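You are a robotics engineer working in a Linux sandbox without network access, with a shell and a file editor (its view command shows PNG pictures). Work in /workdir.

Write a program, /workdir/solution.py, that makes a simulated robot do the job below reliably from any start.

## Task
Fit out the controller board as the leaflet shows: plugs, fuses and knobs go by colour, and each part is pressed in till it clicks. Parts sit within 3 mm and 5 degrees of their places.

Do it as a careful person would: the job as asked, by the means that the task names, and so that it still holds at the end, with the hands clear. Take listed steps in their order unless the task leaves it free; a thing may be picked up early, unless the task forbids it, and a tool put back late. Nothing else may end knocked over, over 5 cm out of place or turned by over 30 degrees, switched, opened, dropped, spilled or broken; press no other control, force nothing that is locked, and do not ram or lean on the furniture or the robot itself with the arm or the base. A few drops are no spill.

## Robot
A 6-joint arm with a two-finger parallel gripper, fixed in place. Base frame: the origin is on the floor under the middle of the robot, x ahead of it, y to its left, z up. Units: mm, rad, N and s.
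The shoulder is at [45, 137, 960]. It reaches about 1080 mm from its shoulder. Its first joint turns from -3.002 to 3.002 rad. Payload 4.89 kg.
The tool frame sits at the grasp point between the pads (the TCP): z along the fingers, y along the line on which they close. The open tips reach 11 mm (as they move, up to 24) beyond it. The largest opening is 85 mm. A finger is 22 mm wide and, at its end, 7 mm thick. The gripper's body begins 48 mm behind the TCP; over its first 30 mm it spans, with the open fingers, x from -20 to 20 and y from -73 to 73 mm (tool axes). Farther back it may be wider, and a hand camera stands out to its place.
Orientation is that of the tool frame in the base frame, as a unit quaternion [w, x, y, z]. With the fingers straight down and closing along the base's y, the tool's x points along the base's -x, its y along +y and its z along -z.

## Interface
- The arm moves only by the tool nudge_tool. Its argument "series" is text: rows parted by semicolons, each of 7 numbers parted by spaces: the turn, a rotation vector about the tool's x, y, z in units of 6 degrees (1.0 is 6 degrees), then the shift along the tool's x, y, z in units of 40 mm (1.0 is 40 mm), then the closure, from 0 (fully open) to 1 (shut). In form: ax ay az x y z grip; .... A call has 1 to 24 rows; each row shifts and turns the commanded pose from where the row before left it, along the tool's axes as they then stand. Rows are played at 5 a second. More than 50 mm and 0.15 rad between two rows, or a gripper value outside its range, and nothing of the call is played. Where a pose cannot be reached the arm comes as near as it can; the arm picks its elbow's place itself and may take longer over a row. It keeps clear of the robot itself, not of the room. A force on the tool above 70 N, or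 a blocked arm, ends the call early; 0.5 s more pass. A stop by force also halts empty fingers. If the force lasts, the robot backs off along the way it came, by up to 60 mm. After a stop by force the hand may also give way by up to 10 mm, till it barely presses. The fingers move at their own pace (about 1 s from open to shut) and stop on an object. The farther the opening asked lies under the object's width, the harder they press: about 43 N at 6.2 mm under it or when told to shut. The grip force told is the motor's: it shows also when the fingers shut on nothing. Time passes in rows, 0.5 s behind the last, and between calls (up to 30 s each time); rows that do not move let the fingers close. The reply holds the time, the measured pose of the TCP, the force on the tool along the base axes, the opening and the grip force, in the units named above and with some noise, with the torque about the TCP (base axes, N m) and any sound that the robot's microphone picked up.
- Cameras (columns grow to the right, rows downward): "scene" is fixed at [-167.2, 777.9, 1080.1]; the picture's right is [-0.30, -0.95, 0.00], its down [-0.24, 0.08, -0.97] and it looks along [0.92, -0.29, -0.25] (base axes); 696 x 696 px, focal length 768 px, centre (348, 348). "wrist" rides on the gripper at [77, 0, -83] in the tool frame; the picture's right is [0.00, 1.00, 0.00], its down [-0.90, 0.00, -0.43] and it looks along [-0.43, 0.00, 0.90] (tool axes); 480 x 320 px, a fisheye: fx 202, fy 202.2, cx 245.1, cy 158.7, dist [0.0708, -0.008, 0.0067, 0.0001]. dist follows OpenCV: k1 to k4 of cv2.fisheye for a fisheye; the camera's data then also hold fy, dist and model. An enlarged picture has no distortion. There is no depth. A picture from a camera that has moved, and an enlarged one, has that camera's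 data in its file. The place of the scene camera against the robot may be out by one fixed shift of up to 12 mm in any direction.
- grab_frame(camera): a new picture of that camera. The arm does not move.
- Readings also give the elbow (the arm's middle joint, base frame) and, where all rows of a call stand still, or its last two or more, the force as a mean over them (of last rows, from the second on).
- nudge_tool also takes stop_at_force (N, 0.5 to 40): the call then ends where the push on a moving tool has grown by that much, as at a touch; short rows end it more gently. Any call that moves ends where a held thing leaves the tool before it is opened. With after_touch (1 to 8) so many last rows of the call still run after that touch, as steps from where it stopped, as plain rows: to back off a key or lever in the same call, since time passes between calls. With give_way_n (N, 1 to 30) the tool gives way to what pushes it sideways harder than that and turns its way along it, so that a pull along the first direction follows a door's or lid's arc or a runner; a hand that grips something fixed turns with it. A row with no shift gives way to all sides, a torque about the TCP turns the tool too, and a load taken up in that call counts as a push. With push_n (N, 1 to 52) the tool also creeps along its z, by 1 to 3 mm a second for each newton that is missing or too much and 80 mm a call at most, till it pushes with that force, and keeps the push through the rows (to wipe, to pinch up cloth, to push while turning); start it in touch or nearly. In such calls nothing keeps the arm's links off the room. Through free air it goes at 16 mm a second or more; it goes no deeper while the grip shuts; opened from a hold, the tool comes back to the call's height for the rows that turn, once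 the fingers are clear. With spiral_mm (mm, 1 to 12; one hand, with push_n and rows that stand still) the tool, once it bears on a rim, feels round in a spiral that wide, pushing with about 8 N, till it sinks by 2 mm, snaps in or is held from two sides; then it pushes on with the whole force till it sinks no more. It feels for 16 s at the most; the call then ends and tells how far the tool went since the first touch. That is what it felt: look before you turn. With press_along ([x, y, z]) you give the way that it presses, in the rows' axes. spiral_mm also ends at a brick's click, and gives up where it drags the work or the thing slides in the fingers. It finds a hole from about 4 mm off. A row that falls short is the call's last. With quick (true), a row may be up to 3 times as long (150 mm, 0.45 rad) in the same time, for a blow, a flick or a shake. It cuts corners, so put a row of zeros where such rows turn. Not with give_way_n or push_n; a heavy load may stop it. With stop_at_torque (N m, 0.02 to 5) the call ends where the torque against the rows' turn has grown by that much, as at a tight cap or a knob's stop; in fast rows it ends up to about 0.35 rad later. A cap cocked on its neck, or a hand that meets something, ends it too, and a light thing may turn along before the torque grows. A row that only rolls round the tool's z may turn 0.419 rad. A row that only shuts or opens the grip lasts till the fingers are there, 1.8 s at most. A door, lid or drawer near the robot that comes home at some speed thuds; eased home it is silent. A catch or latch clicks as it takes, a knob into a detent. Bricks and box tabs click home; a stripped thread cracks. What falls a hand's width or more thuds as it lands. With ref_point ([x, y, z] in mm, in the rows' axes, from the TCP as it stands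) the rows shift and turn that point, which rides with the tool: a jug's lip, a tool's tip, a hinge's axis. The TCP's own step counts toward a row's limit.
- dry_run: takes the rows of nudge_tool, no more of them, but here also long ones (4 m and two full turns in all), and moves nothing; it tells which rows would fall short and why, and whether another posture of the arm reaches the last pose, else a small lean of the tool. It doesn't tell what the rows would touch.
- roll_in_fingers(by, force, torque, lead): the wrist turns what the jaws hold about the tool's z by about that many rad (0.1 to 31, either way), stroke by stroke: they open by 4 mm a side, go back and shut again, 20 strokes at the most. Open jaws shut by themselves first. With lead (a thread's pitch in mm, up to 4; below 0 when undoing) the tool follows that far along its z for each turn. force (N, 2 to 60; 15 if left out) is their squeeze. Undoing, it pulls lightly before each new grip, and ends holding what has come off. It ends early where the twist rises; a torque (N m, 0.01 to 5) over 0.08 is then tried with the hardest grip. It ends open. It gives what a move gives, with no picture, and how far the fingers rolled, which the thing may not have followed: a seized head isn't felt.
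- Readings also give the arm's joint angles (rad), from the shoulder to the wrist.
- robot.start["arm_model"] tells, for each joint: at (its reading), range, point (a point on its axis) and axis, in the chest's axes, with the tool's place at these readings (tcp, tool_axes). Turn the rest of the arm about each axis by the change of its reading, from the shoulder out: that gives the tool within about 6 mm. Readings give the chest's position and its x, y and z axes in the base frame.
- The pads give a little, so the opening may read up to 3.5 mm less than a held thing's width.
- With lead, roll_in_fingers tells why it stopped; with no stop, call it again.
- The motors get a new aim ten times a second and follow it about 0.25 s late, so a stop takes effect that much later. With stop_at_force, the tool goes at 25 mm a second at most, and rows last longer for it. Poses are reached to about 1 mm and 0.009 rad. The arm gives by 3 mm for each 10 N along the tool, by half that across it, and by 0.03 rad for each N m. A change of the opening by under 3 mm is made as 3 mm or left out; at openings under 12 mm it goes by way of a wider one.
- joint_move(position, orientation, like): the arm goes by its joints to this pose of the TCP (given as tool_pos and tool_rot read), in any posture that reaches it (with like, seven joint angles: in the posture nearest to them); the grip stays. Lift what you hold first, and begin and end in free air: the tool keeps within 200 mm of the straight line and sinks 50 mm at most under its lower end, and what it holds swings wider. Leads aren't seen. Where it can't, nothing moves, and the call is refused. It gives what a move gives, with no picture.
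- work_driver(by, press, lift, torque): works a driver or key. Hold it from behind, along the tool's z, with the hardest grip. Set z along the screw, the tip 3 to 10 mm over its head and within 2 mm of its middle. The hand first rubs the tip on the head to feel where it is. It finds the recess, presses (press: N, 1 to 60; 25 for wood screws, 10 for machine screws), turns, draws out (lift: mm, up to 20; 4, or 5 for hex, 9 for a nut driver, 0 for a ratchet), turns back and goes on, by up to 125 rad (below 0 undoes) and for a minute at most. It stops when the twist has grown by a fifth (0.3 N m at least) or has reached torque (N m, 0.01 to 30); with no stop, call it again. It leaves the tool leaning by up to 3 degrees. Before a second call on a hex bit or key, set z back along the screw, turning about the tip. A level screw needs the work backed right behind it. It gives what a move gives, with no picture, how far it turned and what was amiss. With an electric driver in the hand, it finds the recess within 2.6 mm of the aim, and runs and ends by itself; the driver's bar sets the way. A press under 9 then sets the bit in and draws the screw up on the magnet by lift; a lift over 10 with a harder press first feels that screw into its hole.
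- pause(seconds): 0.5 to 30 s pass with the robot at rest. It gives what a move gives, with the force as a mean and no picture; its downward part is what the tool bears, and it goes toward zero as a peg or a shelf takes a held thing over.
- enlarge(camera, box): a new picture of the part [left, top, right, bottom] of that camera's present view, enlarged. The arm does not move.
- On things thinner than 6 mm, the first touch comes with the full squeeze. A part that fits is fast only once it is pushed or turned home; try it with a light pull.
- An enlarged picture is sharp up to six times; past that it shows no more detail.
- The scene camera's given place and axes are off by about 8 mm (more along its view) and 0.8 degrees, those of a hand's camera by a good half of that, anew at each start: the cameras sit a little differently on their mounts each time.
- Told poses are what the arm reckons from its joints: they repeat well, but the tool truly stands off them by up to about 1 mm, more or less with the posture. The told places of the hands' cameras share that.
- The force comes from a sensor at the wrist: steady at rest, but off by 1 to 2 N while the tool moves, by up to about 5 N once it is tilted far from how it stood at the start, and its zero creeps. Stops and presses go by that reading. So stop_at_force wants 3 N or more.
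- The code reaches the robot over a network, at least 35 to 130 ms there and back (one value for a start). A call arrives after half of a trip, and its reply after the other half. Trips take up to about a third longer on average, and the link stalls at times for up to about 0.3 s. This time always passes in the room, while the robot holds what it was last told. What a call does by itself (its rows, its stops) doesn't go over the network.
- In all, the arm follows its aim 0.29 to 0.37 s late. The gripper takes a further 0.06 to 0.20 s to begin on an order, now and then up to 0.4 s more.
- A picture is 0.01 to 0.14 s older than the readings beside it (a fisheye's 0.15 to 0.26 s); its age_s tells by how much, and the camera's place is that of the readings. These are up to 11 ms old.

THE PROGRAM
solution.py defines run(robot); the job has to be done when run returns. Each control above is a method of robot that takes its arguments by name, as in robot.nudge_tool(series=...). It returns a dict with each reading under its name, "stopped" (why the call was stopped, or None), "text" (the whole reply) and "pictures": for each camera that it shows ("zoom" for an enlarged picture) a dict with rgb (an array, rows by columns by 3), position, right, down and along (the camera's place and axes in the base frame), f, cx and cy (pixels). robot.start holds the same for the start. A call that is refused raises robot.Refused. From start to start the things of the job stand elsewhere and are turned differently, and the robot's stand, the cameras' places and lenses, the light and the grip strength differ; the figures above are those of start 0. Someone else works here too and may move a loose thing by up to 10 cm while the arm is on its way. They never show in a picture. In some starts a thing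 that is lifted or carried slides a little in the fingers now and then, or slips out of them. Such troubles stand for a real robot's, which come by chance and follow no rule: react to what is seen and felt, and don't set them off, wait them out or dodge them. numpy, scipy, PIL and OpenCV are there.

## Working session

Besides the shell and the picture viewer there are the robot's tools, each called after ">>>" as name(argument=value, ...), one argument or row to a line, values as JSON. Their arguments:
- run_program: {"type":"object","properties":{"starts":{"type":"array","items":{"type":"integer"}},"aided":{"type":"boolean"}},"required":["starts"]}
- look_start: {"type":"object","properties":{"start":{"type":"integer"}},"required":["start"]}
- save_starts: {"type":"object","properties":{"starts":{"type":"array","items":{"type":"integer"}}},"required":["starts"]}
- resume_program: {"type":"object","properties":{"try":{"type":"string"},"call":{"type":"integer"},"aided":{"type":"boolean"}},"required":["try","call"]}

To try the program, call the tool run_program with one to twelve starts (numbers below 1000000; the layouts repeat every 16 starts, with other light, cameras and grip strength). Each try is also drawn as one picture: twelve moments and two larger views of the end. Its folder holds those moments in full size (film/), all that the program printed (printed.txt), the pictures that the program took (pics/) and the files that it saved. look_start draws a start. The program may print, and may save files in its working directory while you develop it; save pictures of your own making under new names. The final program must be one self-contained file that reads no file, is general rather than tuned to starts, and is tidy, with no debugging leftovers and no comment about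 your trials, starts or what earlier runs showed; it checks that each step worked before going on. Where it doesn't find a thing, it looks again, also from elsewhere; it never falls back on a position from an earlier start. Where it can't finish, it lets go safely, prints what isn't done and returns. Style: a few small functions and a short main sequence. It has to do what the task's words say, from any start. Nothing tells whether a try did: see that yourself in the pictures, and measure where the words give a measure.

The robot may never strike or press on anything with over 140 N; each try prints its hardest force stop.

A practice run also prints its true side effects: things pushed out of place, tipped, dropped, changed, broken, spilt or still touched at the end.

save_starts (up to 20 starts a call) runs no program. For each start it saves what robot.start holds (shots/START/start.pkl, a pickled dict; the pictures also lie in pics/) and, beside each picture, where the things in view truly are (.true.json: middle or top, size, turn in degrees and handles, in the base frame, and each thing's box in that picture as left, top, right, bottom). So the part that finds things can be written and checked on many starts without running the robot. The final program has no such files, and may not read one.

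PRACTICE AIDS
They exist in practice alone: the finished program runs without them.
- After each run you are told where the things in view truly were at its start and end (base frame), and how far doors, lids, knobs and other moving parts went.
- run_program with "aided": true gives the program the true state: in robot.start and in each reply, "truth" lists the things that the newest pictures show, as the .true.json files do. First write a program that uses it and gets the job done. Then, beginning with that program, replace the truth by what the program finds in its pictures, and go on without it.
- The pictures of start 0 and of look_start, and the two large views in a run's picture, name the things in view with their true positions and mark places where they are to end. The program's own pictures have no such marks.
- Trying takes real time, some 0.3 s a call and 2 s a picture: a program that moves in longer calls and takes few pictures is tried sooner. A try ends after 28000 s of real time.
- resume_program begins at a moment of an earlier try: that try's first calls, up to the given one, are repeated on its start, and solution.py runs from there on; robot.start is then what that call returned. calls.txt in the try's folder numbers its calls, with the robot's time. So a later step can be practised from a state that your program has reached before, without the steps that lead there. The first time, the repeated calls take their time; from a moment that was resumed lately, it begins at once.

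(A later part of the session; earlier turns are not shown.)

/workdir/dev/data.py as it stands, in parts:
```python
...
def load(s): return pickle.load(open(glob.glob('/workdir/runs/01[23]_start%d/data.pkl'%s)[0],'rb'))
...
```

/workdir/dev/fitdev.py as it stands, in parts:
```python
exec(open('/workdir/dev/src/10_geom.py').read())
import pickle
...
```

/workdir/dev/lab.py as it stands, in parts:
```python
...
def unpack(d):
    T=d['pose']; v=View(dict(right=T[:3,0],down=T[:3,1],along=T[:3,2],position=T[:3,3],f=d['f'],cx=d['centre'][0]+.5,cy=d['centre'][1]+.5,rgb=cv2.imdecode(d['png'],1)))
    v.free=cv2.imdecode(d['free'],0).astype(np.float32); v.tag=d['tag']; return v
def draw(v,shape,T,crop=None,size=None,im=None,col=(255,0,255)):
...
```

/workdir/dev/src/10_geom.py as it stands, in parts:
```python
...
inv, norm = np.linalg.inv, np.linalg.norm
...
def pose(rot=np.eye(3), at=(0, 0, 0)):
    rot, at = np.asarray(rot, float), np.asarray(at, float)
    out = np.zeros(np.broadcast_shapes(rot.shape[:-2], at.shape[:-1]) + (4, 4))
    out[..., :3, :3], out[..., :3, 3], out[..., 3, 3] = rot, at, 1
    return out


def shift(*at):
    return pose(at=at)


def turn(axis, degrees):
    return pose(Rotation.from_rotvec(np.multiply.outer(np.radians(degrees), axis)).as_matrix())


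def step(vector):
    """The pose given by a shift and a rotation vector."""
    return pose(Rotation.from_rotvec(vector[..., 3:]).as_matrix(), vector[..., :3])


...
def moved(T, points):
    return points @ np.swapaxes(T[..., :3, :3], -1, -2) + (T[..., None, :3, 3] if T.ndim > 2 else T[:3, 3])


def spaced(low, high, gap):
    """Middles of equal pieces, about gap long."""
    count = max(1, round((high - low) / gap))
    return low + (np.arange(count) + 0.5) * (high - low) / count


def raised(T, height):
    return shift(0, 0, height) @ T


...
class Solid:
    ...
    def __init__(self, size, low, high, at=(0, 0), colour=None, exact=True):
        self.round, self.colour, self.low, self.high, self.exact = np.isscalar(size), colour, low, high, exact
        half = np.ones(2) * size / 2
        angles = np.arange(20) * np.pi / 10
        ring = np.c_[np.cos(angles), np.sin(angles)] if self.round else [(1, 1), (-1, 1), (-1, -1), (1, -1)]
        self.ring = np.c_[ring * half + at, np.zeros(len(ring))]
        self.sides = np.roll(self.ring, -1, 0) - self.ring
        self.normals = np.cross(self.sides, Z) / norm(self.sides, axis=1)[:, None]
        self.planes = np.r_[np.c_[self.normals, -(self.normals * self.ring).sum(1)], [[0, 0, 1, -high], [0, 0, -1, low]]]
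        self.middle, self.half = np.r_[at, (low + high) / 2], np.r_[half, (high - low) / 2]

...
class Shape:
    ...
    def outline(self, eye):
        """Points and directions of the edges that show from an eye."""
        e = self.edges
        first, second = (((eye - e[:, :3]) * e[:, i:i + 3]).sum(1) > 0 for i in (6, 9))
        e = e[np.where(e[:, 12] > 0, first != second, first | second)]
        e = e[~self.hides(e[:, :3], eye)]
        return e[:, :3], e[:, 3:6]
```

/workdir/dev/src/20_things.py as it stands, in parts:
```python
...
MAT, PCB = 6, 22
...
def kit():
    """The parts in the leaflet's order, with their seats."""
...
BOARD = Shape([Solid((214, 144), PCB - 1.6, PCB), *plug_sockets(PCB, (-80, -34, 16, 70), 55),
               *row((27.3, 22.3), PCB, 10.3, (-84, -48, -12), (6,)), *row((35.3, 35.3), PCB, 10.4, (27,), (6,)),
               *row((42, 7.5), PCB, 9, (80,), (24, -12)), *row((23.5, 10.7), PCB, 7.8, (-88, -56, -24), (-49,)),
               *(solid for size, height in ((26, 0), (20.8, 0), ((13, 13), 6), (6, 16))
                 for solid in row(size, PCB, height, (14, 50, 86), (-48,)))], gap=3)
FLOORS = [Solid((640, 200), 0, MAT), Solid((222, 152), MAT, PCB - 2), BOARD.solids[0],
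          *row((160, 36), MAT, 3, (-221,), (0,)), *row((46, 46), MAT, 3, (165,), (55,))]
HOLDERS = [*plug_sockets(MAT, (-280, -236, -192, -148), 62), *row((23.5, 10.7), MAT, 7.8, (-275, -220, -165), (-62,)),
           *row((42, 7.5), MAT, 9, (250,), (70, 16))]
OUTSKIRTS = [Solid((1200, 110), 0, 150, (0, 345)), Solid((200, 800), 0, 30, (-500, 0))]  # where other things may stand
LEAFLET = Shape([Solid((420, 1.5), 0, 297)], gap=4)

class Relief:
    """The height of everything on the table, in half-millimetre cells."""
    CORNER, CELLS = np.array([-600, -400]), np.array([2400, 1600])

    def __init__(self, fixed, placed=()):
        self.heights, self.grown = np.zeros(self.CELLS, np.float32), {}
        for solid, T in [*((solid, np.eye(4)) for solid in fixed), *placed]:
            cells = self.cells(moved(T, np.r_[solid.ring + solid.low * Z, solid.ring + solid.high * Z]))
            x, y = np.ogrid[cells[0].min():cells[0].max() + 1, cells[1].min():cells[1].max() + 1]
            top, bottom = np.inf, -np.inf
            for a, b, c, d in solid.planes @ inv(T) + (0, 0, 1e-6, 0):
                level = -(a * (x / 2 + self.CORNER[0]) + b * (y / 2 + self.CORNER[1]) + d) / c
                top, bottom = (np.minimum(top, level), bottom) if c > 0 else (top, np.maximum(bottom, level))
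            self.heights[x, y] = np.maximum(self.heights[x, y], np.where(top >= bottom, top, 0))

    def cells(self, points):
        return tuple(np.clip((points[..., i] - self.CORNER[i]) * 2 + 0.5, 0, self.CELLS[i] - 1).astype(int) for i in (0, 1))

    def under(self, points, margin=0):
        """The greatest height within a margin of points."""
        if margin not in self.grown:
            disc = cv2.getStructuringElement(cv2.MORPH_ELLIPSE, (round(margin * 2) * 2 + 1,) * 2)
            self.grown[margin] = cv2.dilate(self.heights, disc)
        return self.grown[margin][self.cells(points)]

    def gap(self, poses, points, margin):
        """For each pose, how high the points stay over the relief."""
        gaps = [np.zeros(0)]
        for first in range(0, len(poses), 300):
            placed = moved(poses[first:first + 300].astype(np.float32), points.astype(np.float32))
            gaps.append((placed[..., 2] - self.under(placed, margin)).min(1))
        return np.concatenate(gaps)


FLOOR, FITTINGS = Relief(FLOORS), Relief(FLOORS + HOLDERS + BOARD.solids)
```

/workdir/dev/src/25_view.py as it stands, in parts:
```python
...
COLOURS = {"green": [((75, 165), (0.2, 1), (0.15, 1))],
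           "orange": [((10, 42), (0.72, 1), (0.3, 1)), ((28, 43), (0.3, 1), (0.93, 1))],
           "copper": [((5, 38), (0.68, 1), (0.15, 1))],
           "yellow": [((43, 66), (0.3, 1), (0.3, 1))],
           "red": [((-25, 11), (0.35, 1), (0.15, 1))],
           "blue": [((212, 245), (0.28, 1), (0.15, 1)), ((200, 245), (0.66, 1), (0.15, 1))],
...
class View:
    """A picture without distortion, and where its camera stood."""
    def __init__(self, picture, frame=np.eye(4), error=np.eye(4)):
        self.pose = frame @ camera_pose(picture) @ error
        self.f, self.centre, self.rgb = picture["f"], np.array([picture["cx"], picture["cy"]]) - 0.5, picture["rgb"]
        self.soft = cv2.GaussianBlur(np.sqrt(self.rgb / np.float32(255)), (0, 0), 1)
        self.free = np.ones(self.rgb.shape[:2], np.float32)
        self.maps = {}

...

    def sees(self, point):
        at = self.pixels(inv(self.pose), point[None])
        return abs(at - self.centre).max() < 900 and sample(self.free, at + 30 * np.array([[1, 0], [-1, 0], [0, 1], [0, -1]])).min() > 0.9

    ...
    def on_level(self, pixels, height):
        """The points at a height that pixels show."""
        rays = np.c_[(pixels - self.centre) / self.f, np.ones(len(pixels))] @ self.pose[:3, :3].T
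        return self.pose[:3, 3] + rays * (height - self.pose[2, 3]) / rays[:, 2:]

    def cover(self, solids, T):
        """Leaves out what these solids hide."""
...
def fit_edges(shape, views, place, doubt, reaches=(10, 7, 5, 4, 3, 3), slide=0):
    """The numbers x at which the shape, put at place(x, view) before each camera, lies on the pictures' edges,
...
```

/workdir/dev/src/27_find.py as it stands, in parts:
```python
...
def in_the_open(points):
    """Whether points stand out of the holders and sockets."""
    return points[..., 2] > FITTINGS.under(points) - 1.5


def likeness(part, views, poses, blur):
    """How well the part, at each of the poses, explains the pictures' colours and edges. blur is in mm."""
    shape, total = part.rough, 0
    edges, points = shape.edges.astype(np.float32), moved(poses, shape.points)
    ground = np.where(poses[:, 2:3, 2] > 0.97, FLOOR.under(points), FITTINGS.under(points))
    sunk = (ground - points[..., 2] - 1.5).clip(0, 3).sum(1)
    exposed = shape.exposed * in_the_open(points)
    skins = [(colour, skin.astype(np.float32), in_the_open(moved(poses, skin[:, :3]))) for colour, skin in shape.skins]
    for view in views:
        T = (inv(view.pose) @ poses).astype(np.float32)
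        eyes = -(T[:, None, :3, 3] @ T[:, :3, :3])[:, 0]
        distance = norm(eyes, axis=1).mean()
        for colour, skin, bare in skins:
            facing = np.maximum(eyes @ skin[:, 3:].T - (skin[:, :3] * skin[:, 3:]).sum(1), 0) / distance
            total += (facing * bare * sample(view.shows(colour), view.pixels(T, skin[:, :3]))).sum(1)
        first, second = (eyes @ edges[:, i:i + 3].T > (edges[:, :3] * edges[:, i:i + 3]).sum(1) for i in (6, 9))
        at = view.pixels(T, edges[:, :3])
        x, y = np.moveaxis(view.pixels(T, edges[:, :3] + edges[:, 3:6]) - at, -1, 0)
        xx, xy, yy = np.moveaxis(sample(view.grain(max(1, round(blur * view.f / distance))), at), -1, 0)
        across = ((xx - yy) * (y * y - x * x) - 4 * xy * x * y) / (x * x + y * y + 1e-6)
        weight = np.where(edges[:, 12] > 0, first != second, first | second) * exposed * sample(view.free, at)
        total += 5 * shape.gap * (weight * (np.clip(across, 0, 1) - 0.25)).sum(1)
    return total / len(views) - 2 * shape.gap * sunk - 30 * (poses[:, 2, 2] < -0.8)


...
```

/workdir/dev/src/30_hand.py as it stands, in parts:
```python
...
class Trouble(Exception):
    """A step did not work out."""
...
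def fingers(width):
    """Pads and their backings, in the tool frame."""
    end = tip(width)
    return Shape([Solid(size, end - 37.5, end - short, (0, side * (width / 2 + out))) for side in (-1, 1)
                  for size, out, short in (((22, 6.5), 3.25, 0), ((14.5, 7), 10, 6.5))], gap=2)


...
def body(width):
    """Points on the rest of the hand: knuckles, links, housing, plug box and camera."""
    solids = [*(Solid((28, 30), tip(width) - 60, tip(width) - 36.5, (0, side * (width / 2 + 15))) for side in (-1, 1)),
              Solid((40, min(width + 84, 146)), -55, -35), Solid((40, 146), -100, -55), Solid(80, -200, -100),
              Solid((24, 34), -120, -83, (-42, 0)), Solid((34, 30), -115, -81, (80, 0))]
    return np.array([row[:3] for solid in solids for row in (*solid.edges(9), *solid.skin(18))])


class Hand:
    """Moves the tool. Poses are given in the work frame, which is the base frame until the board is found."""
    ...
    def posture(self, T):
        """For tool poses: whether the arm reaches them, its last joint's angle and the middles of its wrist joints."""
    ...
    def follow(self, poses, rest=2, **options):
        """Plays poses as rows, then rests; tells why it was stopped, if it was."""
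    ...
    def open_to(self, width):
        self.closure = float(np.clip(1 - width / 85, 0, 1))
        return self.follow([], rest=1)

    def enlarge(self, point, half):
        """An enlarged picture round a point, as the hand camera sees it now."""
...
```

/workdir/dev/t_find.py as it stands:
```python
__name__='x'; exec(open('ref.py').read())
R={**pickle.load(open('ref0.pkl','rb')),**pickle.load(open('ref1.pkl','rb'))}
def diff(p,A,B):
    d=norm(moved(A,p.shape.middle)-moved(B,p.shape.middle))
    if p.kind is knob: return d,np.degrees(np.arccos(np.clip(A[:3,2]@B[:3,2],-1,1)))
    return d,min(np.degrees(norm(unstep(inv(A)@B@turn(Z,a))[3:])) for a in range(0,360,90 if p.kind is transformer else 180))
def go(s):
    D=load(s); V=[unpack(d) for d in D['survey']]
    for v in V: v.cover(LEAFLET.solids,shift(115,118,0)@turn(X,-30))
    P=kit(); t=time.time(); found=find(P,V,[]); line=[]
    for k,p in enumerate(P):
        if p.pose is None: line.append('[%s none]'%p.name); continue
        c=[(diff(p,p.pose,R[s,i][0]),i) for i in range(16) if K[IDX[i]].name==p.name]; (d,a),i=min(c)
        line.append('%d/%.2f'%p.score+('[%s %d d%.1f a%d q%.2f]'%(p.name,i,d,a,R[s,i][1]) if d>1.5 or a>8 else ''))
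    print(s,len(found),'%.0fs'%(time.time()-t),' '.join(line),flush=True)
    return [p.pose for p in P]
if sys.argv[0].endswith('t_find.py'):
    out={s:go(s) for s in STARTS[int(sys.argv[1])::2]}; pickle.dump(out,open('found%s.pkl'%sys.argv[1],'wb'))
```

View /tmp/m.png

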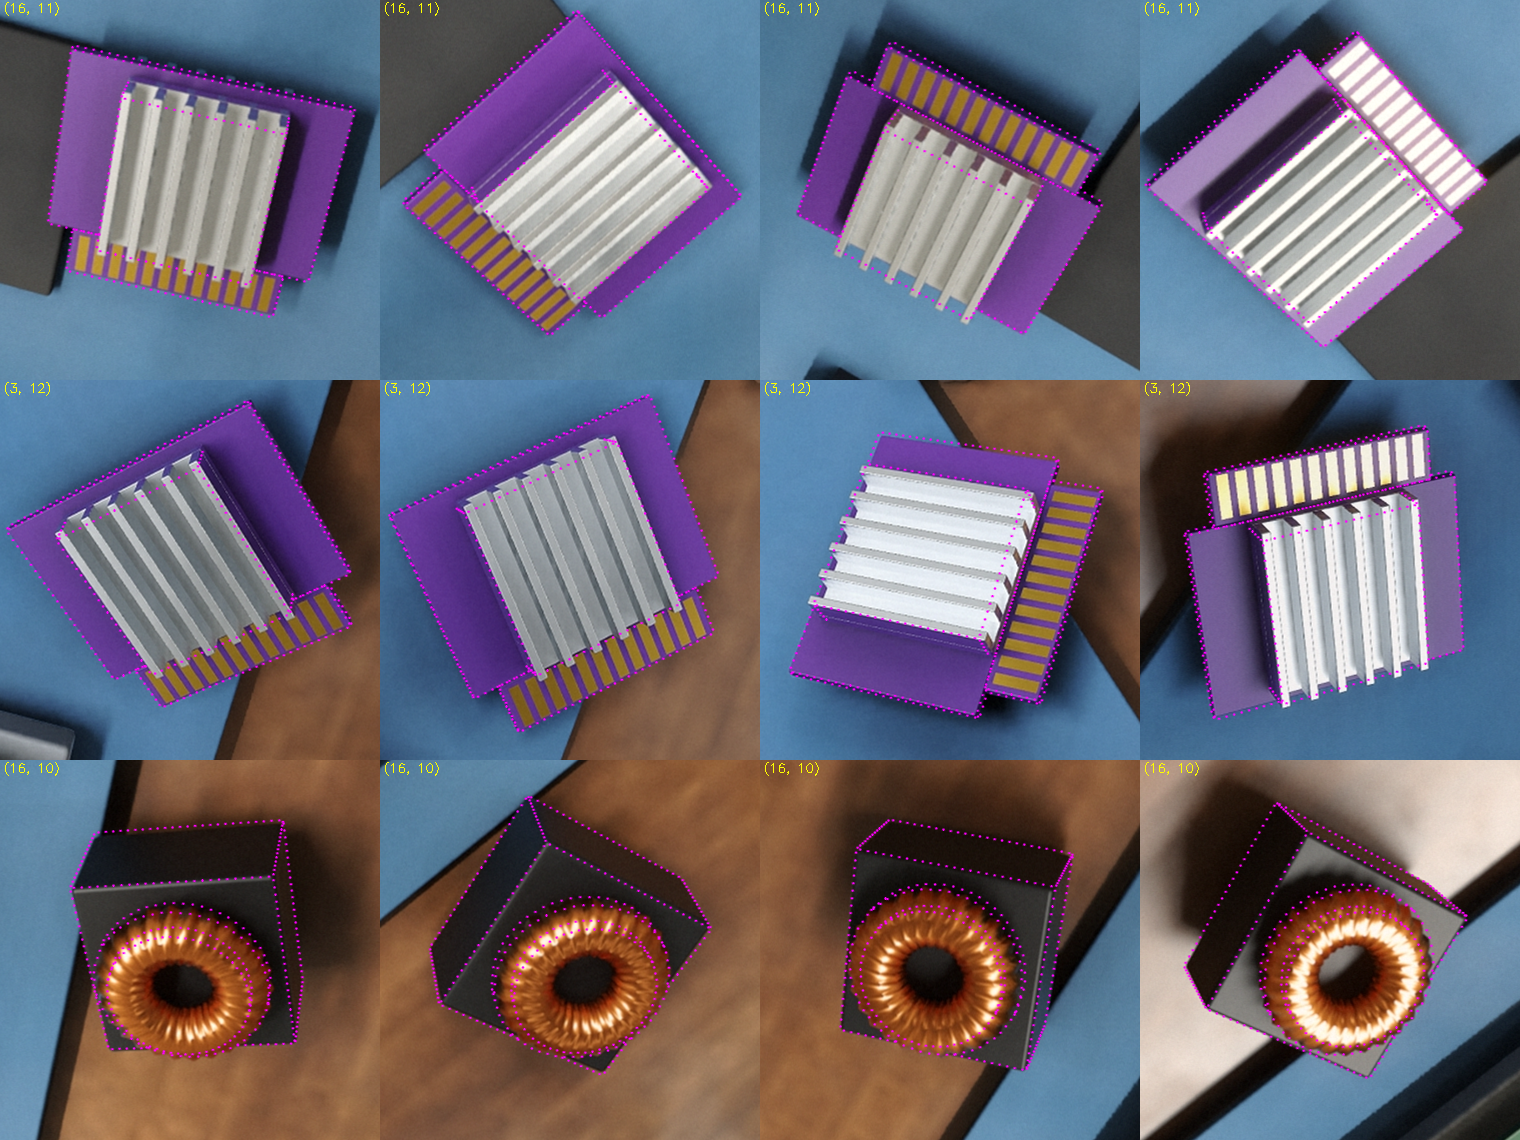

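```bash
cd /workdir/dev; export OMP_NUM_THREADS=1 OPENBLAS_NUM_THREADS=1; cp -r src src_v1; python3 - <<'E'
p='src/20_things.py'; s=open(p).read()
s=s[:s.index('class Relief')]+'''class Relief:
    """The height of everything on the table, in half-millimetre cells: one layer for each sideways margin."""
    CORNER, CELLS = np.float32([-520, -260]), np.array([2000, 1200])

    def __init__(self, fixed, placed=(), margins=(0,)):
        heights = np.zeros(self.CELLS[::-1], np.float32)
        for solid, T in [*((solid, np.eye(4)) for solid in fixed), *placed]:
            cells = (moved(T, solid.corners)[:, :2] - self.CORNER) * 2
            low, high = (np.clip(bound, 0, self.CELLS - 1).astype(int) for bound in (cells.min(0), cells.max(0) + 1))
            y, x = np.ogrid[low[1]:high[1] + 1, low[0]:high[0] + 1]
            top, bottom = np.inf, -np.inf
            for a, b, c, d in solid.planes @ inv(T) + (0, 0, 1e-6, 0):
                level = -(a * (x / 2 + self.CORNER[0]) + b * (y / 2 + self.CORNER[1]) + d) / c
                top, bottom = (np.minimum(top, level), bottom) if c > 0 else (top, np.maximum(bottom, level))
            patch = heights[low[1]:high[1] + 1, low[0]:high[0] + 1]
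            np.maximum(patch, np.where(top >= bottom, top, 0), out=patch)
        discs = [cv2.getStructuringElement(cv2.MORPH_ELLIPSE, (round(margin * 2) * 2 + 1,) * 2) for margin in margins]
        self.layers = cv2.merge([cv2.dilate(heights, disc) for disc in discs])

    def under(self, points):
        """The heights under points, for each margin."""
        cells = ((points[..., :2] - self.CORNER) * 2).astype(np.float32).reshape(-1, points.shape[-2], 2)
        return cv2.remap(self.layers, cells, None, cv2.INTER_NEAREST, borderMode=cv2.BORDER_REPLICATE).reshape(*points.shape[:-1], -1)

    def gaps(self, poses, points):
        """For each pose and margin, how high the points stay over the relief."""
        gaps = [np.zeros((0, *self.layers.shape[2:]))]
        for first in range(0, len(poses), 200):
            rows = poses[first:first + 200, :3].astype(np.float32).reshape(-1, 4)
            placed = (np.c_[points, np.ones(len(points))].astype(np.float32) @ rows.T).reshape(len(points), -1, 3)
            gaps.append((placed[..., 2:] - self.under(placed)).min(0))
        return np.concatenate(gaps)


FLOOR, FITTINGS = Relief(FLOORS), Relief(FLOORS + HOLDERS + BOARD.solids)
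'''
open(p,'w').write(s)
p='src/10_geom.py'; s=open(p).read()
s=s.replace('''        self.middle, self.half = np.r_[at''','''        self.corners = np.r_[self.ring + low * Z, self.ring + high * Z]
        self.middle, self.half = np.r_[at''')
open(p,'w').write(s)
p='src/25_view.py'; s=open(p).read()
a=s.index('        self.soft = cv2'); b=s.index('    def sees(')
s=s[:a]+'''        self.free = np.ones(self.rgb.shape[:2], np.uint8)

    @property
    @functools.lru_cache(10)
    def soft(self):
        return cv2.GaussianBlur(np.sqrt(self.rgb / np.float32(255)), (0, 0), 1)

    @functools.lru_cache(40)
    def shows(self, colour):
        """Per pixel: 1 where it has the colour, -1 where it has another, 0 where it is too dark to tell."""
        hsv = cv2.cvtColor(self.soft ** 2, cv2.COLOR_RGB2HSV)
        hsv[..., 0] = (hsv[..., 0] + 30) % 360 - 30
        has = np.any([cv2.inRange(hsv, *np.array(box, float).T + [[-1e-4], [1e-4]]) for box in COLOURS[colour]], 0)
        lit = hsv[..., 2] > max(min(box[2][0] for box in COLOURS[colour]), 0.15)
        return cv2.GaussianBlur(np.where(has, 1, -1.0 * lit).astype(np.float32) * self.free, (0, 0), 1.5)

    @functools.lru_cache(12)
    def grain(self, blur):
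        """Per pixel: the products xx, xy and yy of the picture's slopes, evened out and blurred."""
        x, y = (cv2.Sobel(self.soft, -1, *order) / 4 for order in ((1, 0), (0, 1)))
        products = np.stack([np.einsum("ijk,ijk->ij", a, b) for a, b in ((x, x), (x, y), (y, y))], -1)
        products *= (self.free / (products[..., 0] + products[..., 2] + 0.05 ** 2))[..., None]
        return cv2.GaussianBlur(products, (0, 0), blur) * np.float32(np.hypot(1, blur / 1.5))

'''+s[b:]
s=s.replace("np.r_[solid.ring + solid.low * Z, solid.ring + solid.high * Z])","solid.corners)")
open(p,'w').write(s)
p='src/27_find.py'; s=open(p).read()
s=s.replace("FITTINGS.under(points) - 1.5","FITTINGS.under(points)[..., 0] - 1.5").replace("FLOOR.under(points), FITTINGS.under(points))","FLOOR.under(points)[..., 0], FITTINGS.under(points)[..., 0])")
open(p,'w').write(s)
p='lab.py'; s=open(p).read()
s=s.replace("cv2.imdecode(d['free'],0).astype(np.float32)","cv2.imdecode(d['free'],0)")
open(p,'w').write(s)
E
cat > src/40_cell.py <<'E'
# ---------------------------------------------------------------- moving about and looking

CARRY = 68
MARGINS = (0.5, 1.5, 3, 7)
SLANTS = np.array([turn(Z, round_) @ turn(Y, slant) @ turn(Z, roll) @ DOWN for slant in range(0, 71, 10)
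                   for round_ in range(0, 360, 20 if slant else 360) for roll in range(0, 360, 15)])


class Cell:
    """The hand, and what is known of the table."""

    def __init__(self, robot):
        self.hand, self.parts, self.held = Hand(robot), kit(), np.zeros((0, 3))
        self.leaflet = shift(115, 118, 0) @ turn(X, -30)
        self.map()

    def map(self, *without):
        """Renews the relief from the parts' poses."""
        parts = [(solid, part.pose) for part in self.parts if part.pose is not None and part not in without for solid in part.shape.solids]
        self.relief = Relief(FLOORS + HOLDERS + BOARD.solids + OUTSKIRTS, [(LEAFLET.solids[0], self.leaflet), *parts], MARGINS)

    def room(self, poses, width):
        """Whether the arm reaches these poses with its wrist and the hand's body clear of everything."""
        fine, _, joints = self.hand.posture(poses)
        round_joint = 62 * np.array([-Z, Y, (Y - Z) / 2 ** 0.5, (X - Z) / 2 ** 0.5, (-X - Z) / 2 ** 0.5])
        wrist = (joints[:, :, None] + round_joint).reshape(len(poses), -1, 3)
        fine &= (wrist[..., 2] > self.relief.under(wrist)[..., -1]).all(1)
        fine[fine] = self.relief.gaps(poses[fine], body(round(width)))[:, -1] > 5
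        return fine

    def route(self, start, goal, width, held):
        """A way between two poses that passes over everything on the table, or None."""
        hand, points = self.hand, np.r_[fingers(round(width)).points[::4], body(round(width)), held]

        def lifted(poses, height):
            return pose(at=np.outer(np.maximum(0, height - moved(poses, points)[..., 2].min(1)), Z)) @ poses

        middle = shift(0, -60, 100) @ turn(Z, 90) @ DOWN
        for height, detour in itertools.product((CARRY, CARRY + 40), ([], [middle])):
            ends = lifted(np.array([start, *detour, goal]), height)
            over = lifted(np.r_[ends[:1], hand.way(*ends, stride=14, sweep=0.046)], height)
            if self.room(over, width).all() and (self.relief.gaps(over, points)[:, -1] > 4).all():
                return np.r_[hand.way(start, over[0]), over[3::3], over[-1:], hand.way(over[-1], goal)]
        return None

    def travel(self, goals):
        """Goes to the first of these poses to which there is a way."""
        for goal in goals:
            way = self.route(self.hand.pose, goal, self.hand.width, self.held)
            if way is not None:
                stopped = self.hand.follow(way, rest=3)
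                if stopped:
                    raise Trouble(stopped)
                return
        raise Trouble("there is no way there")

    def look(self, point, side, distance=175, half=40):
        """An enlarged picture of a point, taken from as near to a direction as can be."""
        hand = self.hand
        hand.open_to(85)
        sight = hand.camera @ turn(X, half / 7)
        poses = np.concatenate([shift(*point) @ SLANTS @ shift(0, 0, -far) @ inv(sight) for far in (distance, distance + 60)])
        off = np.arccos(np.clip(-(poses @ sight)[:, :3, 2] @ side / norm(side), -1, 1))
        swing = norm(poses[:, :3, 2] - hand.pose[:3, 2], axis=1) + abs(hand.posture(poses)[1] - hand.posture(hand.pose)[1])
        cost = off + 0.05 * swing + 0.15 * (1 + poses[:, 2, 2]) + np.repeat((0, 0.25), len(SLANTS))
        chunks = (chunk[self.room(chunk, 85)] for chunk in np.array_split(poses[np.argsort(cost)], 40))
        goals = (T for chunk in chunks for T in chunk[self.relief.gaps(chunk, fingers(85).points[::4])[:, -1] > 25])
        self.travel(itertools.islice(goals, 60))
        return self.picture(point, half)

    def picture(self, point, half):
        view = self.hand.enlarge(point, half)
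        view.cover(fingers(round(self.hand.width)).solids, self.hand.pose)
        return view


def green_patches(view):
    """Outlines of the green patches in a picture, the largest first."""
    red, green, blue = cv2.split(view.soft ** 2)
    mask = cv2.morphologyEx(((green > 1.25 * red) & (green > 1.1 * blue) & (green > 0.1)).astype(np.uint8), cv2.MORPH_CLOSE, np.ones((9, 9)))
    outlines = cv2.findContours(mask, cv2.RETR_EXTERNAL, cv2.CHAIN_APPROX_NONE)[0]
    return [outline[:, 0] for outline in sorted(outlines, key=cv2.contourArea, reverse=True)[:3]]


def find_board(hand, height=772):
    """Sets the work frame roughly, from a look down on the green board. height is a first guess."""
    scene = View(hand.robot.start["pictures"]["scene"])
    spots = [scene.on_level(patch, height).mean(0) for patch in green_patches(scene)]
    for spot in spots + [turn(Z, angle)[:3, 0] * 750 + height * Z for angle in (35, 15, 55, -5)]:
        facing = turn(Z, np.degrees(np.arctan2(spot[1], spot[0])))
        above = shift(*spot) @ facing @ shift(-80, 0, 250) @ DOWN
        if not hand.posture(above)[0] or hand.go(above, rest=3):
            continue
        view = hand.enlarge(spot, 100)
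        for patch in green_patches(view):
            middle, sides, angle = cv2.minAreaRect(view.on_level(patch, height)[:, :2].astype(np.float32))
            scale = np.sqrt(214 * 144 / max(np.prod(sides), 1))
            if abs(scale - 1) < 0.25 and abs(max(sides) * scale - 214) < 12:
                eye = view.pose[:3, 3]
                frame = shift(*eye + (np.r_[middle, height] - eye) * scale - PCB * Z) @ turn(Z, angle + 90 * (sides[0] < sides[1]))
                hand.frame = frame @ turn(Z, 180 * (frame[:3, 1] @ facing[:3, 0] < 0))
                return
    raise Trouble("the board was not found")


def toward(bearing, slant):
    return (turn(Z, bearing) @ turn(Y, slant))[:3, 2]


def calibrate(cell):
    """Finds the board's exact pose and the hand camera's true place on the tool from views all round."""
    sights = ((-60, -90, 50), (60, -90, 0), (60, -20, 50), (-60, 0, 20), (0, 70, 30), (60, 130, 30), (-60, 180, 50), (60, 200, 10))
    views = [cell.look((x, 0, PCB), toward(bearing, slant), 220, 70) for x, bearing, slant in sights]

    def board(x):
        return shift(*x[6:9]) @ turn(Z, x[9])

    doubt = np.array([6, 6, 6, 0.01, 0.01, 0.01, 10, 10, 10, 3])
    x, share = fit_edges(BOARD, views, lambda x, view: inv(view.pose @ step(x[:6])) @ board(x), doubt, (8, 8, 6, 4, 3, 3), slide=44)
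    cell.hand.frame, cell.hand.camera_error = cell.hand.frame @ board(x), cell.hand.camera_error @ step(x[:6])
    return share > 0.4, x, share, views
E
cat > src/50_plan.py <<'E'
# ---------------------------------------------------------------- choosing a grip

WIDER, LOOSER = 8, 5  # how much more than its width the fingers open to take a part, and to leave it
PADS = np.array(list(itertools.product(np.arange(-24.0, 25), np.arange(-20.0, 20))))


class Move:
    """A part taken with a grip (the tool's pose in its frame) at one pose and left at another."""

    def __init__(self, cost, width, grip, start, goal):
        self.cost, self.width, self.grip, self.start, self.goal = cost, width, grip, start, goal


def face(shape, axis):
    """The width across an axis, points of the faces that the pads meet there, and the area that each stands for."""
    widest = shape.halves[:, axis].max()
    points = []
    for solid in shape.solids:
        if solid.half[axis] > widest - 0.4:
            half = np.where(np.arange(3) == axis, 0, solid.half * ((0, 0, 1) if solid.round else 1))
            points += list(solid.middle + list(itertools.product(*(spaced(-h, h, 1) for h in half))))
    return round(2 * widest), np.array(points), max(1, 4 / (np.ptp(points, axis=0)[axis != 1 and 1] + 1))


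def pad_places(part, frame, width, points, area):
    """Grips in a given orientation, and the cost of their holding little of the part."""
    across, _, deep = moved(inv(frame), points).T
    held = (abs(across - PADS[:, :1]) < 10.5).astype(np.float32) * np.clip(PADS[:, 1:] - deep, 0, 1).astype(np.float32)
    areas = area * held.sum(1)
    fine = (areas > 10) & (PADS[:, 1] - moved(inv(frame), part.rough.points)[:, 2].min() < 36)
    fine &= (areas < 70) | (PADS % 2 == 0).all(1)
    return frame @ pose(at=np.insert(PADS[fine], 1, 0, 1) - tip(width) * Z), 2 * np.exp(-areas[fine] / 14) + 4 / areas[fine]


def upward(T):
    """The steepest way up that runs along the pads."""
    up = Z - T[:3, 1] * T[2, 1]
    return up / norm(up)


def finger_cost(relief, poses, widths, rises=(0,)):
    """The cost of the fingers coming near things at these poses, and on the way up from them."""
    points = np.concatenate([fingers(width).points + rise * upward(poses[0]) @ poses[0, :3, :3] for width in widths for rise in rises])
    heights = points @ poses[0, 2, :3]
    gaps = relief.gaps(poses, points[heights < heights.min() + 32])
    return np.where(gaps[:, 0] > 0.4, np.exp(-gaps.clip(0) / 0.8) @ (0.8, 0.5, 0.15, 0.02), np.inf)


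def lean_cost(poses):
    return 0.1 * np.arccos(-poses[..., 2, 2].clip(-1, 1)) ** 2


def moves(cell, part, goals):
    """The best move for each orientation of the fingers on the part, from where it lies to one of the goals."""
    starts = part.pose[None]
    if part.kind is knob:
        starts = starts @ turn(Z, np.degrees(np.arctan2(-part.pose[2, 0], part.pose[2, 1])) + np.arange(0, 360, 30))
    for axis in range(1 if part.kind is knob else 2):
        width, points, area = face(part.shape, axis)
        square = shift(*points.mean(0)) @ turn(Z, 90 * (axis - 1)) @ DOWN
        for frame in (square @ turn(Y, np.arange(-180, 180, 5))[:, None] @ turn(Z, np.array([0, 180]))).reshape(-1, 4, 4):
            ends = []
            for poses, spare, rises in ((starts, WIDER, (0, 10)), (goals, LOOSER, (0,))):
                tools = poses @ frame @ shift(0, 0, -tip(width) - 4)
                costs = lean_cost(tools) + 0.1 * (poses is goals) * (1 - tools[:, 2, 0]) + 0.01 * cell.hand.posture(tools)[1] ** 2
                upright = np.flatnonzero((tools[:, 2, 2] < -0.35) & (abs(tools[:, 2, 1]) < 0.75))
                usable = upright[cell.room(tools[upright], width + spare)] if len(upright) else upright
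                ends.append([(poses[i], costs[i], (width, width + spare), rises) for i in usable[np.argsort(costs[usable])][:4]])
                if not len(usable):
                    break
            else:
                yield from best_move(cell, width, *pad_places(part, frame, width, points, area), ends)


def best_move(cell, width, grips, costs, ends):
    chosen = np.zeros((len(grips), 0), int)
    for options in ends:
        table = np.array([cost + finger_cost(cell.relief, T @ grips, widths, rises) for T, cost, widths, rises in options])
        fine = np.isfinite(table.min(0))
        grips, costs, chosen = grips[fine], (costs + table.min(0))[fine], np.c_[chosen, table.argmin(0)][fine]
        if not len(grips):
            return
    best = costs.argmin()
    yield Move(costs[best], width, grips[best], *(options[i][0] for options, i in zip(ends, chosen[best])))


def plan(cell, part, goals):
    """The best move that the arm can make, or None."""
    for move in sorted(moves(cell, part, goals), key=lambda move: move.cost)[:20]:
        start, goal = move.start @ move.grip, move.goal @ move.grip
        if cell.room(np.array([start, goal]), move.width + WIDER).all() \
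                and cell.route(start, goal, move.width, moved(inv(move.grip), part.rough.points)) is not None:
            return move
    return None


def seats(part):
    """The poses, a little over its seat, in which a part may be left."""
    return raised(part.seat, 2) @ turn(Z, np.arange(0, 360, 30 if part.kind is knob else 180))
E
cat > t_plan.py <<'E'
exec(open('t_find.py').read().split('def go')[0])
C={**pickle.load(open('close0.pkl','rb')),**pickle.load(open('close1.pkl','rb'))}
C[10,4]=R[10,4]
class Fake:
    def __init__(s,n): s.start=pickle.load(open('/workdir/shots/%d/start.pkl'%(n%16),'rb'))
def setup(s):
    cell=Cell(Fake(s)); cell.hand.frame=load(s)['frame']
    for i in range(16): cell.parts[IDX[i]].pose=C[s,i][0]
    return cell
def tell(p,m):
    if m is None: return '%s NONE at %s up %s'%(p.name,p.middle.round(),p.pose[2,:3])
    a,b=m.start@m.grip,m.goal@m.grip
    return '%s %.2f w%d %d/%d%s'%(p.name[:2]+p.kind.__name__[:2],m.cost,m.width,np.degrees(np.arccos(-a[2,2])),np.degrees(np.arccos(-b[2,2])),'v' if b[2,0]<-.2 else '')
if sys.argv[0].endswith('t_plan.py'):
  for s in STARTS[int(sys.argv[1])::2]:
    cell=setup(s); line=[]; t=time.time()
    for p in cell.parts:
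        cell.map(p); m=plan(cell,p,seats(p)); line.append(tell(p,m)); p.pose=p.seat
    print(s,'%.0fs'%(time.time()-t),' | '.join(line),flush=True)
E
(python3 t_plan.py 0 > /tmp/c0.txt 2>&1 &  python3 t_plan.py 1 > /tmp/c1.txt 2>&1; wait); cat /tmp/c0.txt /tmp/c1.txt
```

```text
Traceback (most recent call last):
  File "/workdir/dev/t_plan.py", line 18, in <module>
    cell.map(p); m=plan(cell,p,seats(p)); line.append(tell(p,m)); p.pose=p.seat
                   ~~~~^^^^^^^^^^^^^^^^^
  File "/workdir/dev/src/50_plan.py", line 89, in plan
    for move in sorted(moves(cell, part, goals), key=lambda move: move.cost)[:20]:
                ~~~~~~^^^^^^^^^^^^^^^^^^^^^^^^^^^^^^^^^^^^^^^^^^^^^^^^^^^^^^
  File "/workdir/dev/src/50_plan.py", line 59, in moves
    width, points, area = face(part.shape, axis)
                          ~~~~^^^^^^^^^^^^^^^^^^
  File "/workdir/dev/src/50_plan.py", line 22, in face
    return round(2 * widest), np.array(points), max(1, 4 / (np.ptp(points, axis=0)[axis != 1 and 1] + 1))
                                                ~~~^^^^^^^^^^^^^^^^^^^^^^^^^^^^^^^^^^^^^^^^^^^^^^^^^^^^^^
ValueError: The truth value of an empty array is ambiguous. Use `array.size > 0` to check that an array is not empty.
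Traceback (most recent call last):
  File "/workdir/dev/t_plan.py", line 18, in <module>
    cell.map(p); m=plan(cell,p,seats(p)); line.append(tell(p,m)); p.pose=p.seat
                   ~~~~^^^^^^^^^^^^^^^^^
  File "/workdir/dev/src/50_plan.py", line 89, in plan
    for move in sorted(moves(cell, part, goals), key=lambda move: move.cost)[:20]:
                ~~~~~~^^^^^^^^^^^^^^^^^^^^^^^^^^^^^^^^^^^^^^^^^^^^^^^^^^^^^^
  File "/workdir/dev/src/50_plan.py", line 59, in moves
    width, points, area = face(part.shape, axis)
                          ~~~~^^^^^^^^^^^^^^^^^^
  File "/workdir/dev/src/50_plan.py", line 22, in face
    return round(2 * widest), np.array(points), max(1, 4 / (np.ptp(points, axis=0)[axis != 1 and 1] + 1))
                                                ~~~^^^^^^^^^^^^^^^^^^^^^^^^^^^^^^^^^^^^^^^^^^^^^^^^^^^^^^
ValueError: The truth value of an empty array is ambiguous. Use `array.size > 0` to check that an array is not empty.
```

```bash
cd /workdir/dev; export OMP_NUM_THREADS=1 OPENBLAS_NUM_THREADS=1; python3 - <<'E'
p='src/50_plan.py'; s=open(p).read()
a=s.index('def face('); b=s.index('def upward')
s=s[:a]+'''def face(shape, axis):
    """The width across an axis, and a point for each square millimetre that the pads can meet there."""
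    widest, points = shape.halves[:, axis].max(), []
    for solid in shape.solids:
        if solid.half[axis] > widest - 0.4:
            half = solid.half.copy()
            half[1 - axis], half[axis] = 2.5 if solid.round else max(half[1 - axis], 2), 0
            points += list(solid.middle + list(itertools.product(*(spaced(-h, h, 1) for h in half))))
    return round(2 * widest), np.array(points)


def pad_places(part, frame, width, points):
    """Grips in a given orientation, and the cost of their holding little of the part."""
    across, _, deep = moved(inv(frame), points).T
    areas = np.clip(11.5 - abs(across - ACROSS[:, None]), 0, 1) @ np.clip(DEEP + 0.5 - deep[:, None], 0, 1)
    across, deep = np.meshgrid(ACROSS, DEEP, indexing="ij")
    fine = (areas > 11) & (deep - moved(inv(frame), part.rough.points)[:, 2].min() < 36)
    fine &= (areas < 70) | ((across % 2 == 0) & (deep % 2 == 0))
    grips = frame @ pose(at=np.c_[across[fine], 0 * across[fine], deep[fine] - tip(width)])
    return grips, 2 * np.exp(-areas[fine] / 14) + 6 / areas[fine]


'''+s[b:]
s=s.replace("PADS = np.array(list(itertools.product(np.arange(-24.0, 25), np.arange(-20.0, 20))))","ACROSS, DEEP = np.arange(-24, 25), np.arange(-20, 20)")
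s=s.replace("width, points, area = face","width, points = face").replace("width, points, area), ends","width, points), ends")
open(p,'w').write(s)
E
(python3 t_plan.py 0 > /tmp/c0.txt 2>&1 &  python3 t_plan.py 1 > /tmp/c1.txt 2>&1; wait); cat /tmp/c0.txt /tmp/c1.txt
```

```text
16 11s green plug NONE at [-308.  111.    8.] up [-0.    0.99 -0.14] | orpl 1.31 w24 54/35v | blpl 0.31 w24 34/30 | grpl 0.15 w31 5/4 | cotr 0.14 w30 11/9 | whre 0.54 w22 50/40v | white relay NONE at [-219.  -37.   14.] up [ 0.01  1.   -0.01] | whre 0.81 w22 29/59v | purple card NONE at [172.  14.  13.] up [-0.    1.   -0.01] | purple card NONE at [310. -27.  13.] up [-0.  1.  0.] | red fuse NONE at [-182. -111.    3.] up [-0.03  1.    0.04] | blfu 1.81 w19 40/50 | yefu 1.97 w19 36/55v | rekn 0.26 w20 3/4 | whkn 0.28 w20 0/0 | blkn 0.29 w20 9/9
2 11s grpl 0.51 w16 44/45v | orange plug NONE at [-225.  104.   12.] up [-0.26  0.95 -0.19] | blpl 0.39 w24 44/45 | grpl 0.15 w31 4/4 | cotr 0.13 w30 3/9 | whre 0.50 w22 59/30v | whre 0.75 w22 35/55 | whre 0.70 w22 35/55 | puca 0.61 w42 65/24v | puca 2.06 w42 30/65 | refu 0.18 w6 9/9 | blfu 2.27 w19 41/50 | yefu 3.14 w19 45/45v | rekn 0.27 w20 10/9 | whkn 0.28 w20 0/0 | blkn 0.36 w20 25/65
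4 13s grpl 0.51 w16 44/45v | orpl 0.46 w24 44/45 | blpl 0.15 w24 5/4 | grpl 0.50 w31 34/55 | cotr 0.14 w30 10/9 | whre 0.69 w22 38/59 | whre 0.78 w22 35/55v | whre 0.79 w22 31/59v | purple card NONE at [301.  63.  13.] up [ 0.01  1.   -0.  ] | puca 1.29 w42 35/55v | refu 1.55 w19 54/35v | blfu 0.18 w6 9/9 | yefu 0.17 w6 10/9 | rekn 0.26 w20 4/4 | whkn 0.28 w20 4/4 | blkn 0.30 w20 7/4
6 10s green plug NONE at [-341.  160.    7.] up [-0.01  1.   -0.02] | orange plug NONE at [-294.  147.    7.] up [0.01 1.   0.09] | blpl 0.15 w24 5/4 | grey plug NONE at [-155.  105.   11.] up [-0.1   0.95 -0.29] | cotr 0.14 w30 10/9 | whre 0.41 w22 37/40v | white relay NONE at [-169.   -5.   17.] up [ 0.01  1.   -0.01] | whre 0.68 w22 54/35v | puca 0.70 w42 30/59 | purple card NONE at [307.  25.  12.] up [-0.    1.   -0.01] | refu 0.18 w6 10/9 | blfu 1.98 w19 39/50v | yefu 2.48 w19 45/45v | rekn 0.28 w20 9/9 | whkn 0.45 w20 39/50 | blkn 0.31 w20 7/4
8 13s green plug NONE at [-262.  198.    7.] up [-0.  1.  0.] | orpl 0.66 w24 34/55 | blpl 0.15 w24 5/4 | grpl 0.64 w31 54/35v | cotr 0.14 w30 16/9 | whre 0.38 w22 39/50 | white relay NONE at [-335.   36.   12.] up [-0.29  0.96  0.  ] | whre 0.64 w22 49/40 | puca 0.42 w42 43/30 | puca 0.70 w42 32/65 | refu 0.18 w6 9/9 | blfu 1.48 w19 56/45v | yefu 1.60 w19 40/50 | rekn 0.25 w20 4/4 | whkn 0.26 w20 5/4 | blkn 0.29 w20 7/4
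10 12s grpl 0.60 w16 49/40v | orange plug NONE at [-210.  105.   11.] up [ 0.21  0.96 -0.2 ] | blpl 0.15 w24 5/4 | grey plug NONE at [-163.  102.   12.] up [-0.24  0.96 -0.17] | cotr 0.15 w30 9/9 | whre 0.50 w22 23/59v | whre 0.67 w22 49/40 | whre 0.66 w22 50/40 | puca 0.59 w42 25/65 | puca 0.54 w42 20/65 | refu 1.56 w19 54/35v | blfu 1.58 w19 44/45 | yefu 0.17 w6 9/9 | rekn 0.27 w20 9/9 | whkn 0.28 w20 4/4 | blkn 0.27 w20 0/0
12 13s grpl 0.46 w16 45/45 | orpl 0.46 w24 50/40v | blpl 0.15 w24 5/4 | grpl 0.73 w31 35/55 | cotr 0.14 w30 10/9 | whre 0.44 w22 27/65 | whre 0.65 w22 31/59 | whre 0.75 w22 34/55 | puca 0.61 w42 30/65 | puca 0.41 w42 11/65 | refu 1.56 w19 51/40v | blfu 0.17 w6 10/9 | yefu 1.65 w19 39/50 | rekn 0.28 w20 8/9 | whkn 0.27 w20 4/4 | blkn 0.27 w20 19/45
14 13s green plug NONE at [-276.  100.   13.] up [0.01 1.   0.02] | orpl 0.17 w14 9/9 | blpl 0.17 w14 9/9 | grpl 0.15 w31 5/4 | cotr 0.14 w30 4/0 | whre 0.51 w22 30/59v | whre 0.80 w22 23/59v | whre 0.76 w22 30/59v | puca 0.50 w42 29/59 | puca 0.60 w42 25/65 | refu 1.70 w19 60/30v | blue fuse NONE at [-106. -117.    3.] up [-0.02  1.   -0.01] | yefu 3.39 w19 50/40v | rekn 0.28 w20 10/9 | whkn 0.28 w20 0/0 | blkn 0.28 w20 4/4
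33 10s green plug NONE at [-256.   91.   12.] up [-0.  1. -0.] | orpl 0.17 w14 4/4 | blpl 0.15 w24 0/0 | grpl 0.44 w31 44/45 | cotr 0.18 w30 16/9 | whre 0.61 w22 55/45v | whre 0.74 w22 30/59v | whre 0.70 w22 59/30v | purple card NONE at [148. -12.  13.] up [-0.01  1.    0.01] | puca 0.58 w42 11/65v | red fuse NONE at [-186. -118.    3.] up [0.03 1.   0.01] | blue fuse NONE at [-156.  -78.    9.] up [-0.01  1.   -0.02] | yefu 1.70 w19 45/45v | rekn 0.28 w20 9/9 | whkn 0.26 w20 5/4 | blkn 0.30 w20 7/4
3 13s grpl 0.17 w16 5/4 | orpl 0.15 w24 4/4 | blpl 0.41 w24 48/40 | grpl 0.15 w31 4/4 | cotr 0.14 w30 10/9 | whre 0.46 w22 51/40v | whre 0.60 w22 35/54 | whre 0.64 w22 60/30v | puca 0.88 w42 62/24v | puca 0.71 w42 29/59v | refu 1.88 w19 53/55v | blue fuse NONE at [-183.  -49.    9.] up [0.01 1.   0.04] | yellow fuse NONE at [-273.  -28.    9.] up [0.   1.   0.04] | rekn 0.27 w20 5/4 | whkn 0.28 w20 5/4 | blkn 0.30 w20 1/0
5 10s green plug NONE at [-335.  107.    7.] up [ 0.    1.   -0.01] | orpl 0.46 w24 34/55 | blpl 0.15 w24 5/4 | grey plug NONE at [-168.  108.   11.] up [-0.    0.9  -0.44] | cotr 0.14 w30 4/9 | whre 0.43 w22 30/59 | whre 0.61 w22 47/35v | white relay NONE at [-270.   27.   17.] up [ 0.04  0.99 -0.12] | puca 0.74 w42 62/35v | purple card NONE at [152.  82.  15.] up [0.19 0.98 0.02] | red fuse NONE at [-243.  -53.    9.] up [0. 1. 0.] | blfu 1.63 w19 45/45v | yellow fuse NONE at [-325. -100.    7.] up [-0.11  0.94 -0.34] | rekn 0.27 w20 8/9 | whkn 0.26 w20 5/4 | blkn 0.35 w20 25/65
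23 12s grpl 0.39 w16 44/45 | orpl 0.15 w24 4/4 | blpl 0.79 w24 35/55 | grpl 0.15 w31 5/4 | cotr 0.18 w30 13/20 | whre 0.37 w22 42/30v | whre 0.57 w22 62/24v | whre 1.26 w22 25/65 | purple card NONE at [316.  25.  13.] up [ 0.   -1.    0.01] | puca 1.69 w42 46/45 | refu 1.35 w19 60/30v | blfu 3.13 w19 35/55v | yefu 1.73 w19 46/45v | rekn 0.27 w20 10/9 | whkn 0.30 w20 14/15 | blkn 0.29 w20 4/4
9 9s green plug NONE at [-370.  156.    6.] up [-0.01  1.   -0.01] | orange plug NONE at [-266.  113.   10.] up [-0.25  0.97 -0.01] | blue plug NONE at [-182.   96.   13.] up [-0.01  1.    0.  ] | grpl 0.15 w31 5/4 | cotr 0.14 w30 0/0 | white relay NONE at [-234.    1.   17.] up [-0. -1. -0.] | whre 0.70 w22 55/35v | whre 0.73 w22 55/40v | puca 0.47 w42 17/65 | puca 0.69 w42 30/59v | refu 1.73 w19 37/55v | blue fuse NONE at [-177. -114.    3.] up [ 0.    1.   -0.02] | yellow fuse NONE at [-295.  -32.    9.] up [-0.    1.   -0.01] | rekn 0.27 w20 10/9 | whkn 0.44 w20 35/54 | blkn 0.28 w20 5/4
11 12s grpl 0.15 w16 3/4 | orange plug NONE at [-244.   88.   13.] up [0.01 1.   0.  ] | blpl 0.15 w24 5/4 | grpl 0.72 w31 40/50 | cotr 0.14 w30 9/9 | white relay NONE at [-304.   24.   16.] up [ 0.    0.99 -0.15] | whre 0.78 w22 29/59v | whre 0.64 w22 31/59 | purple card NONE at [162.  41.  16.] up [-0.  1.  0.] | puca 0.35 w42 16/65 | refu 1.77 w19 46/45 | blue fuse NONE at [-122. -116.    3.] up [ 0.01  1.   -0.  ] | yefu 1.48 w19 49/40 | rekn 0.26 w20 4/4 | whkn 0.28 w20 4/4 | blkn 0.29 w20 1/0
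13 11s green plug NONE at [-330.   80.    9.] up [0.36 0.93 0.03] | orpl 0.46 w24 24/65 | blpl 0.15 w24 5/4 | grpl 0.42 w31 54/35v | cotr 0.15 w30 16/9 | whre 0.49 w22 40/50v | whre 0.59 w22 64/24v | whre 0.64 w22 55/35v | puca 0.39 w42 15/65 | purple card NONE at [157.  40.  16.] up [ 0.    1.   -0.01] | red fuse NONE at [-252. -117.    3.] up [-0.01  1.   -0.01] | blue fuse NONE at [-134.  -63.    9.] up [-0.01  1.   -0.01] | yefu 1.61 w19 56/35v | rekn 0.27 w20 4/4 | whkn 0.28 w20 4/4 | blkn 0.28 w20 4/4
15 12s green plug NONE at [-271.  106.   11.] up [-0.19  0.94 -0.27] | orpl 0.49 w24 34/55 | blue plug NONE at [-189.  147.    7.] up [-0.    1.    0.01] | grpl 0.15 w31 4/4 | cotr 0.15 w30 0/0 | whre 0.43 w22 45/45 | whre 0.58 w22 47/35 | whre 0.73 w22 62/35v | puca 0.62 w42 24/65 | puca 0.55 w42 35/65 | refu 1.38 w19 58/30v | blfu 1.77 w19 36/55v | yellow fuse NONE at [-300.  -58.    9.] up [-0.  1. -0.] | rekn 0.27 w20 8/9 | whkn 0.27 w20 4/4 | blkn 0.29 w20 8/9
```

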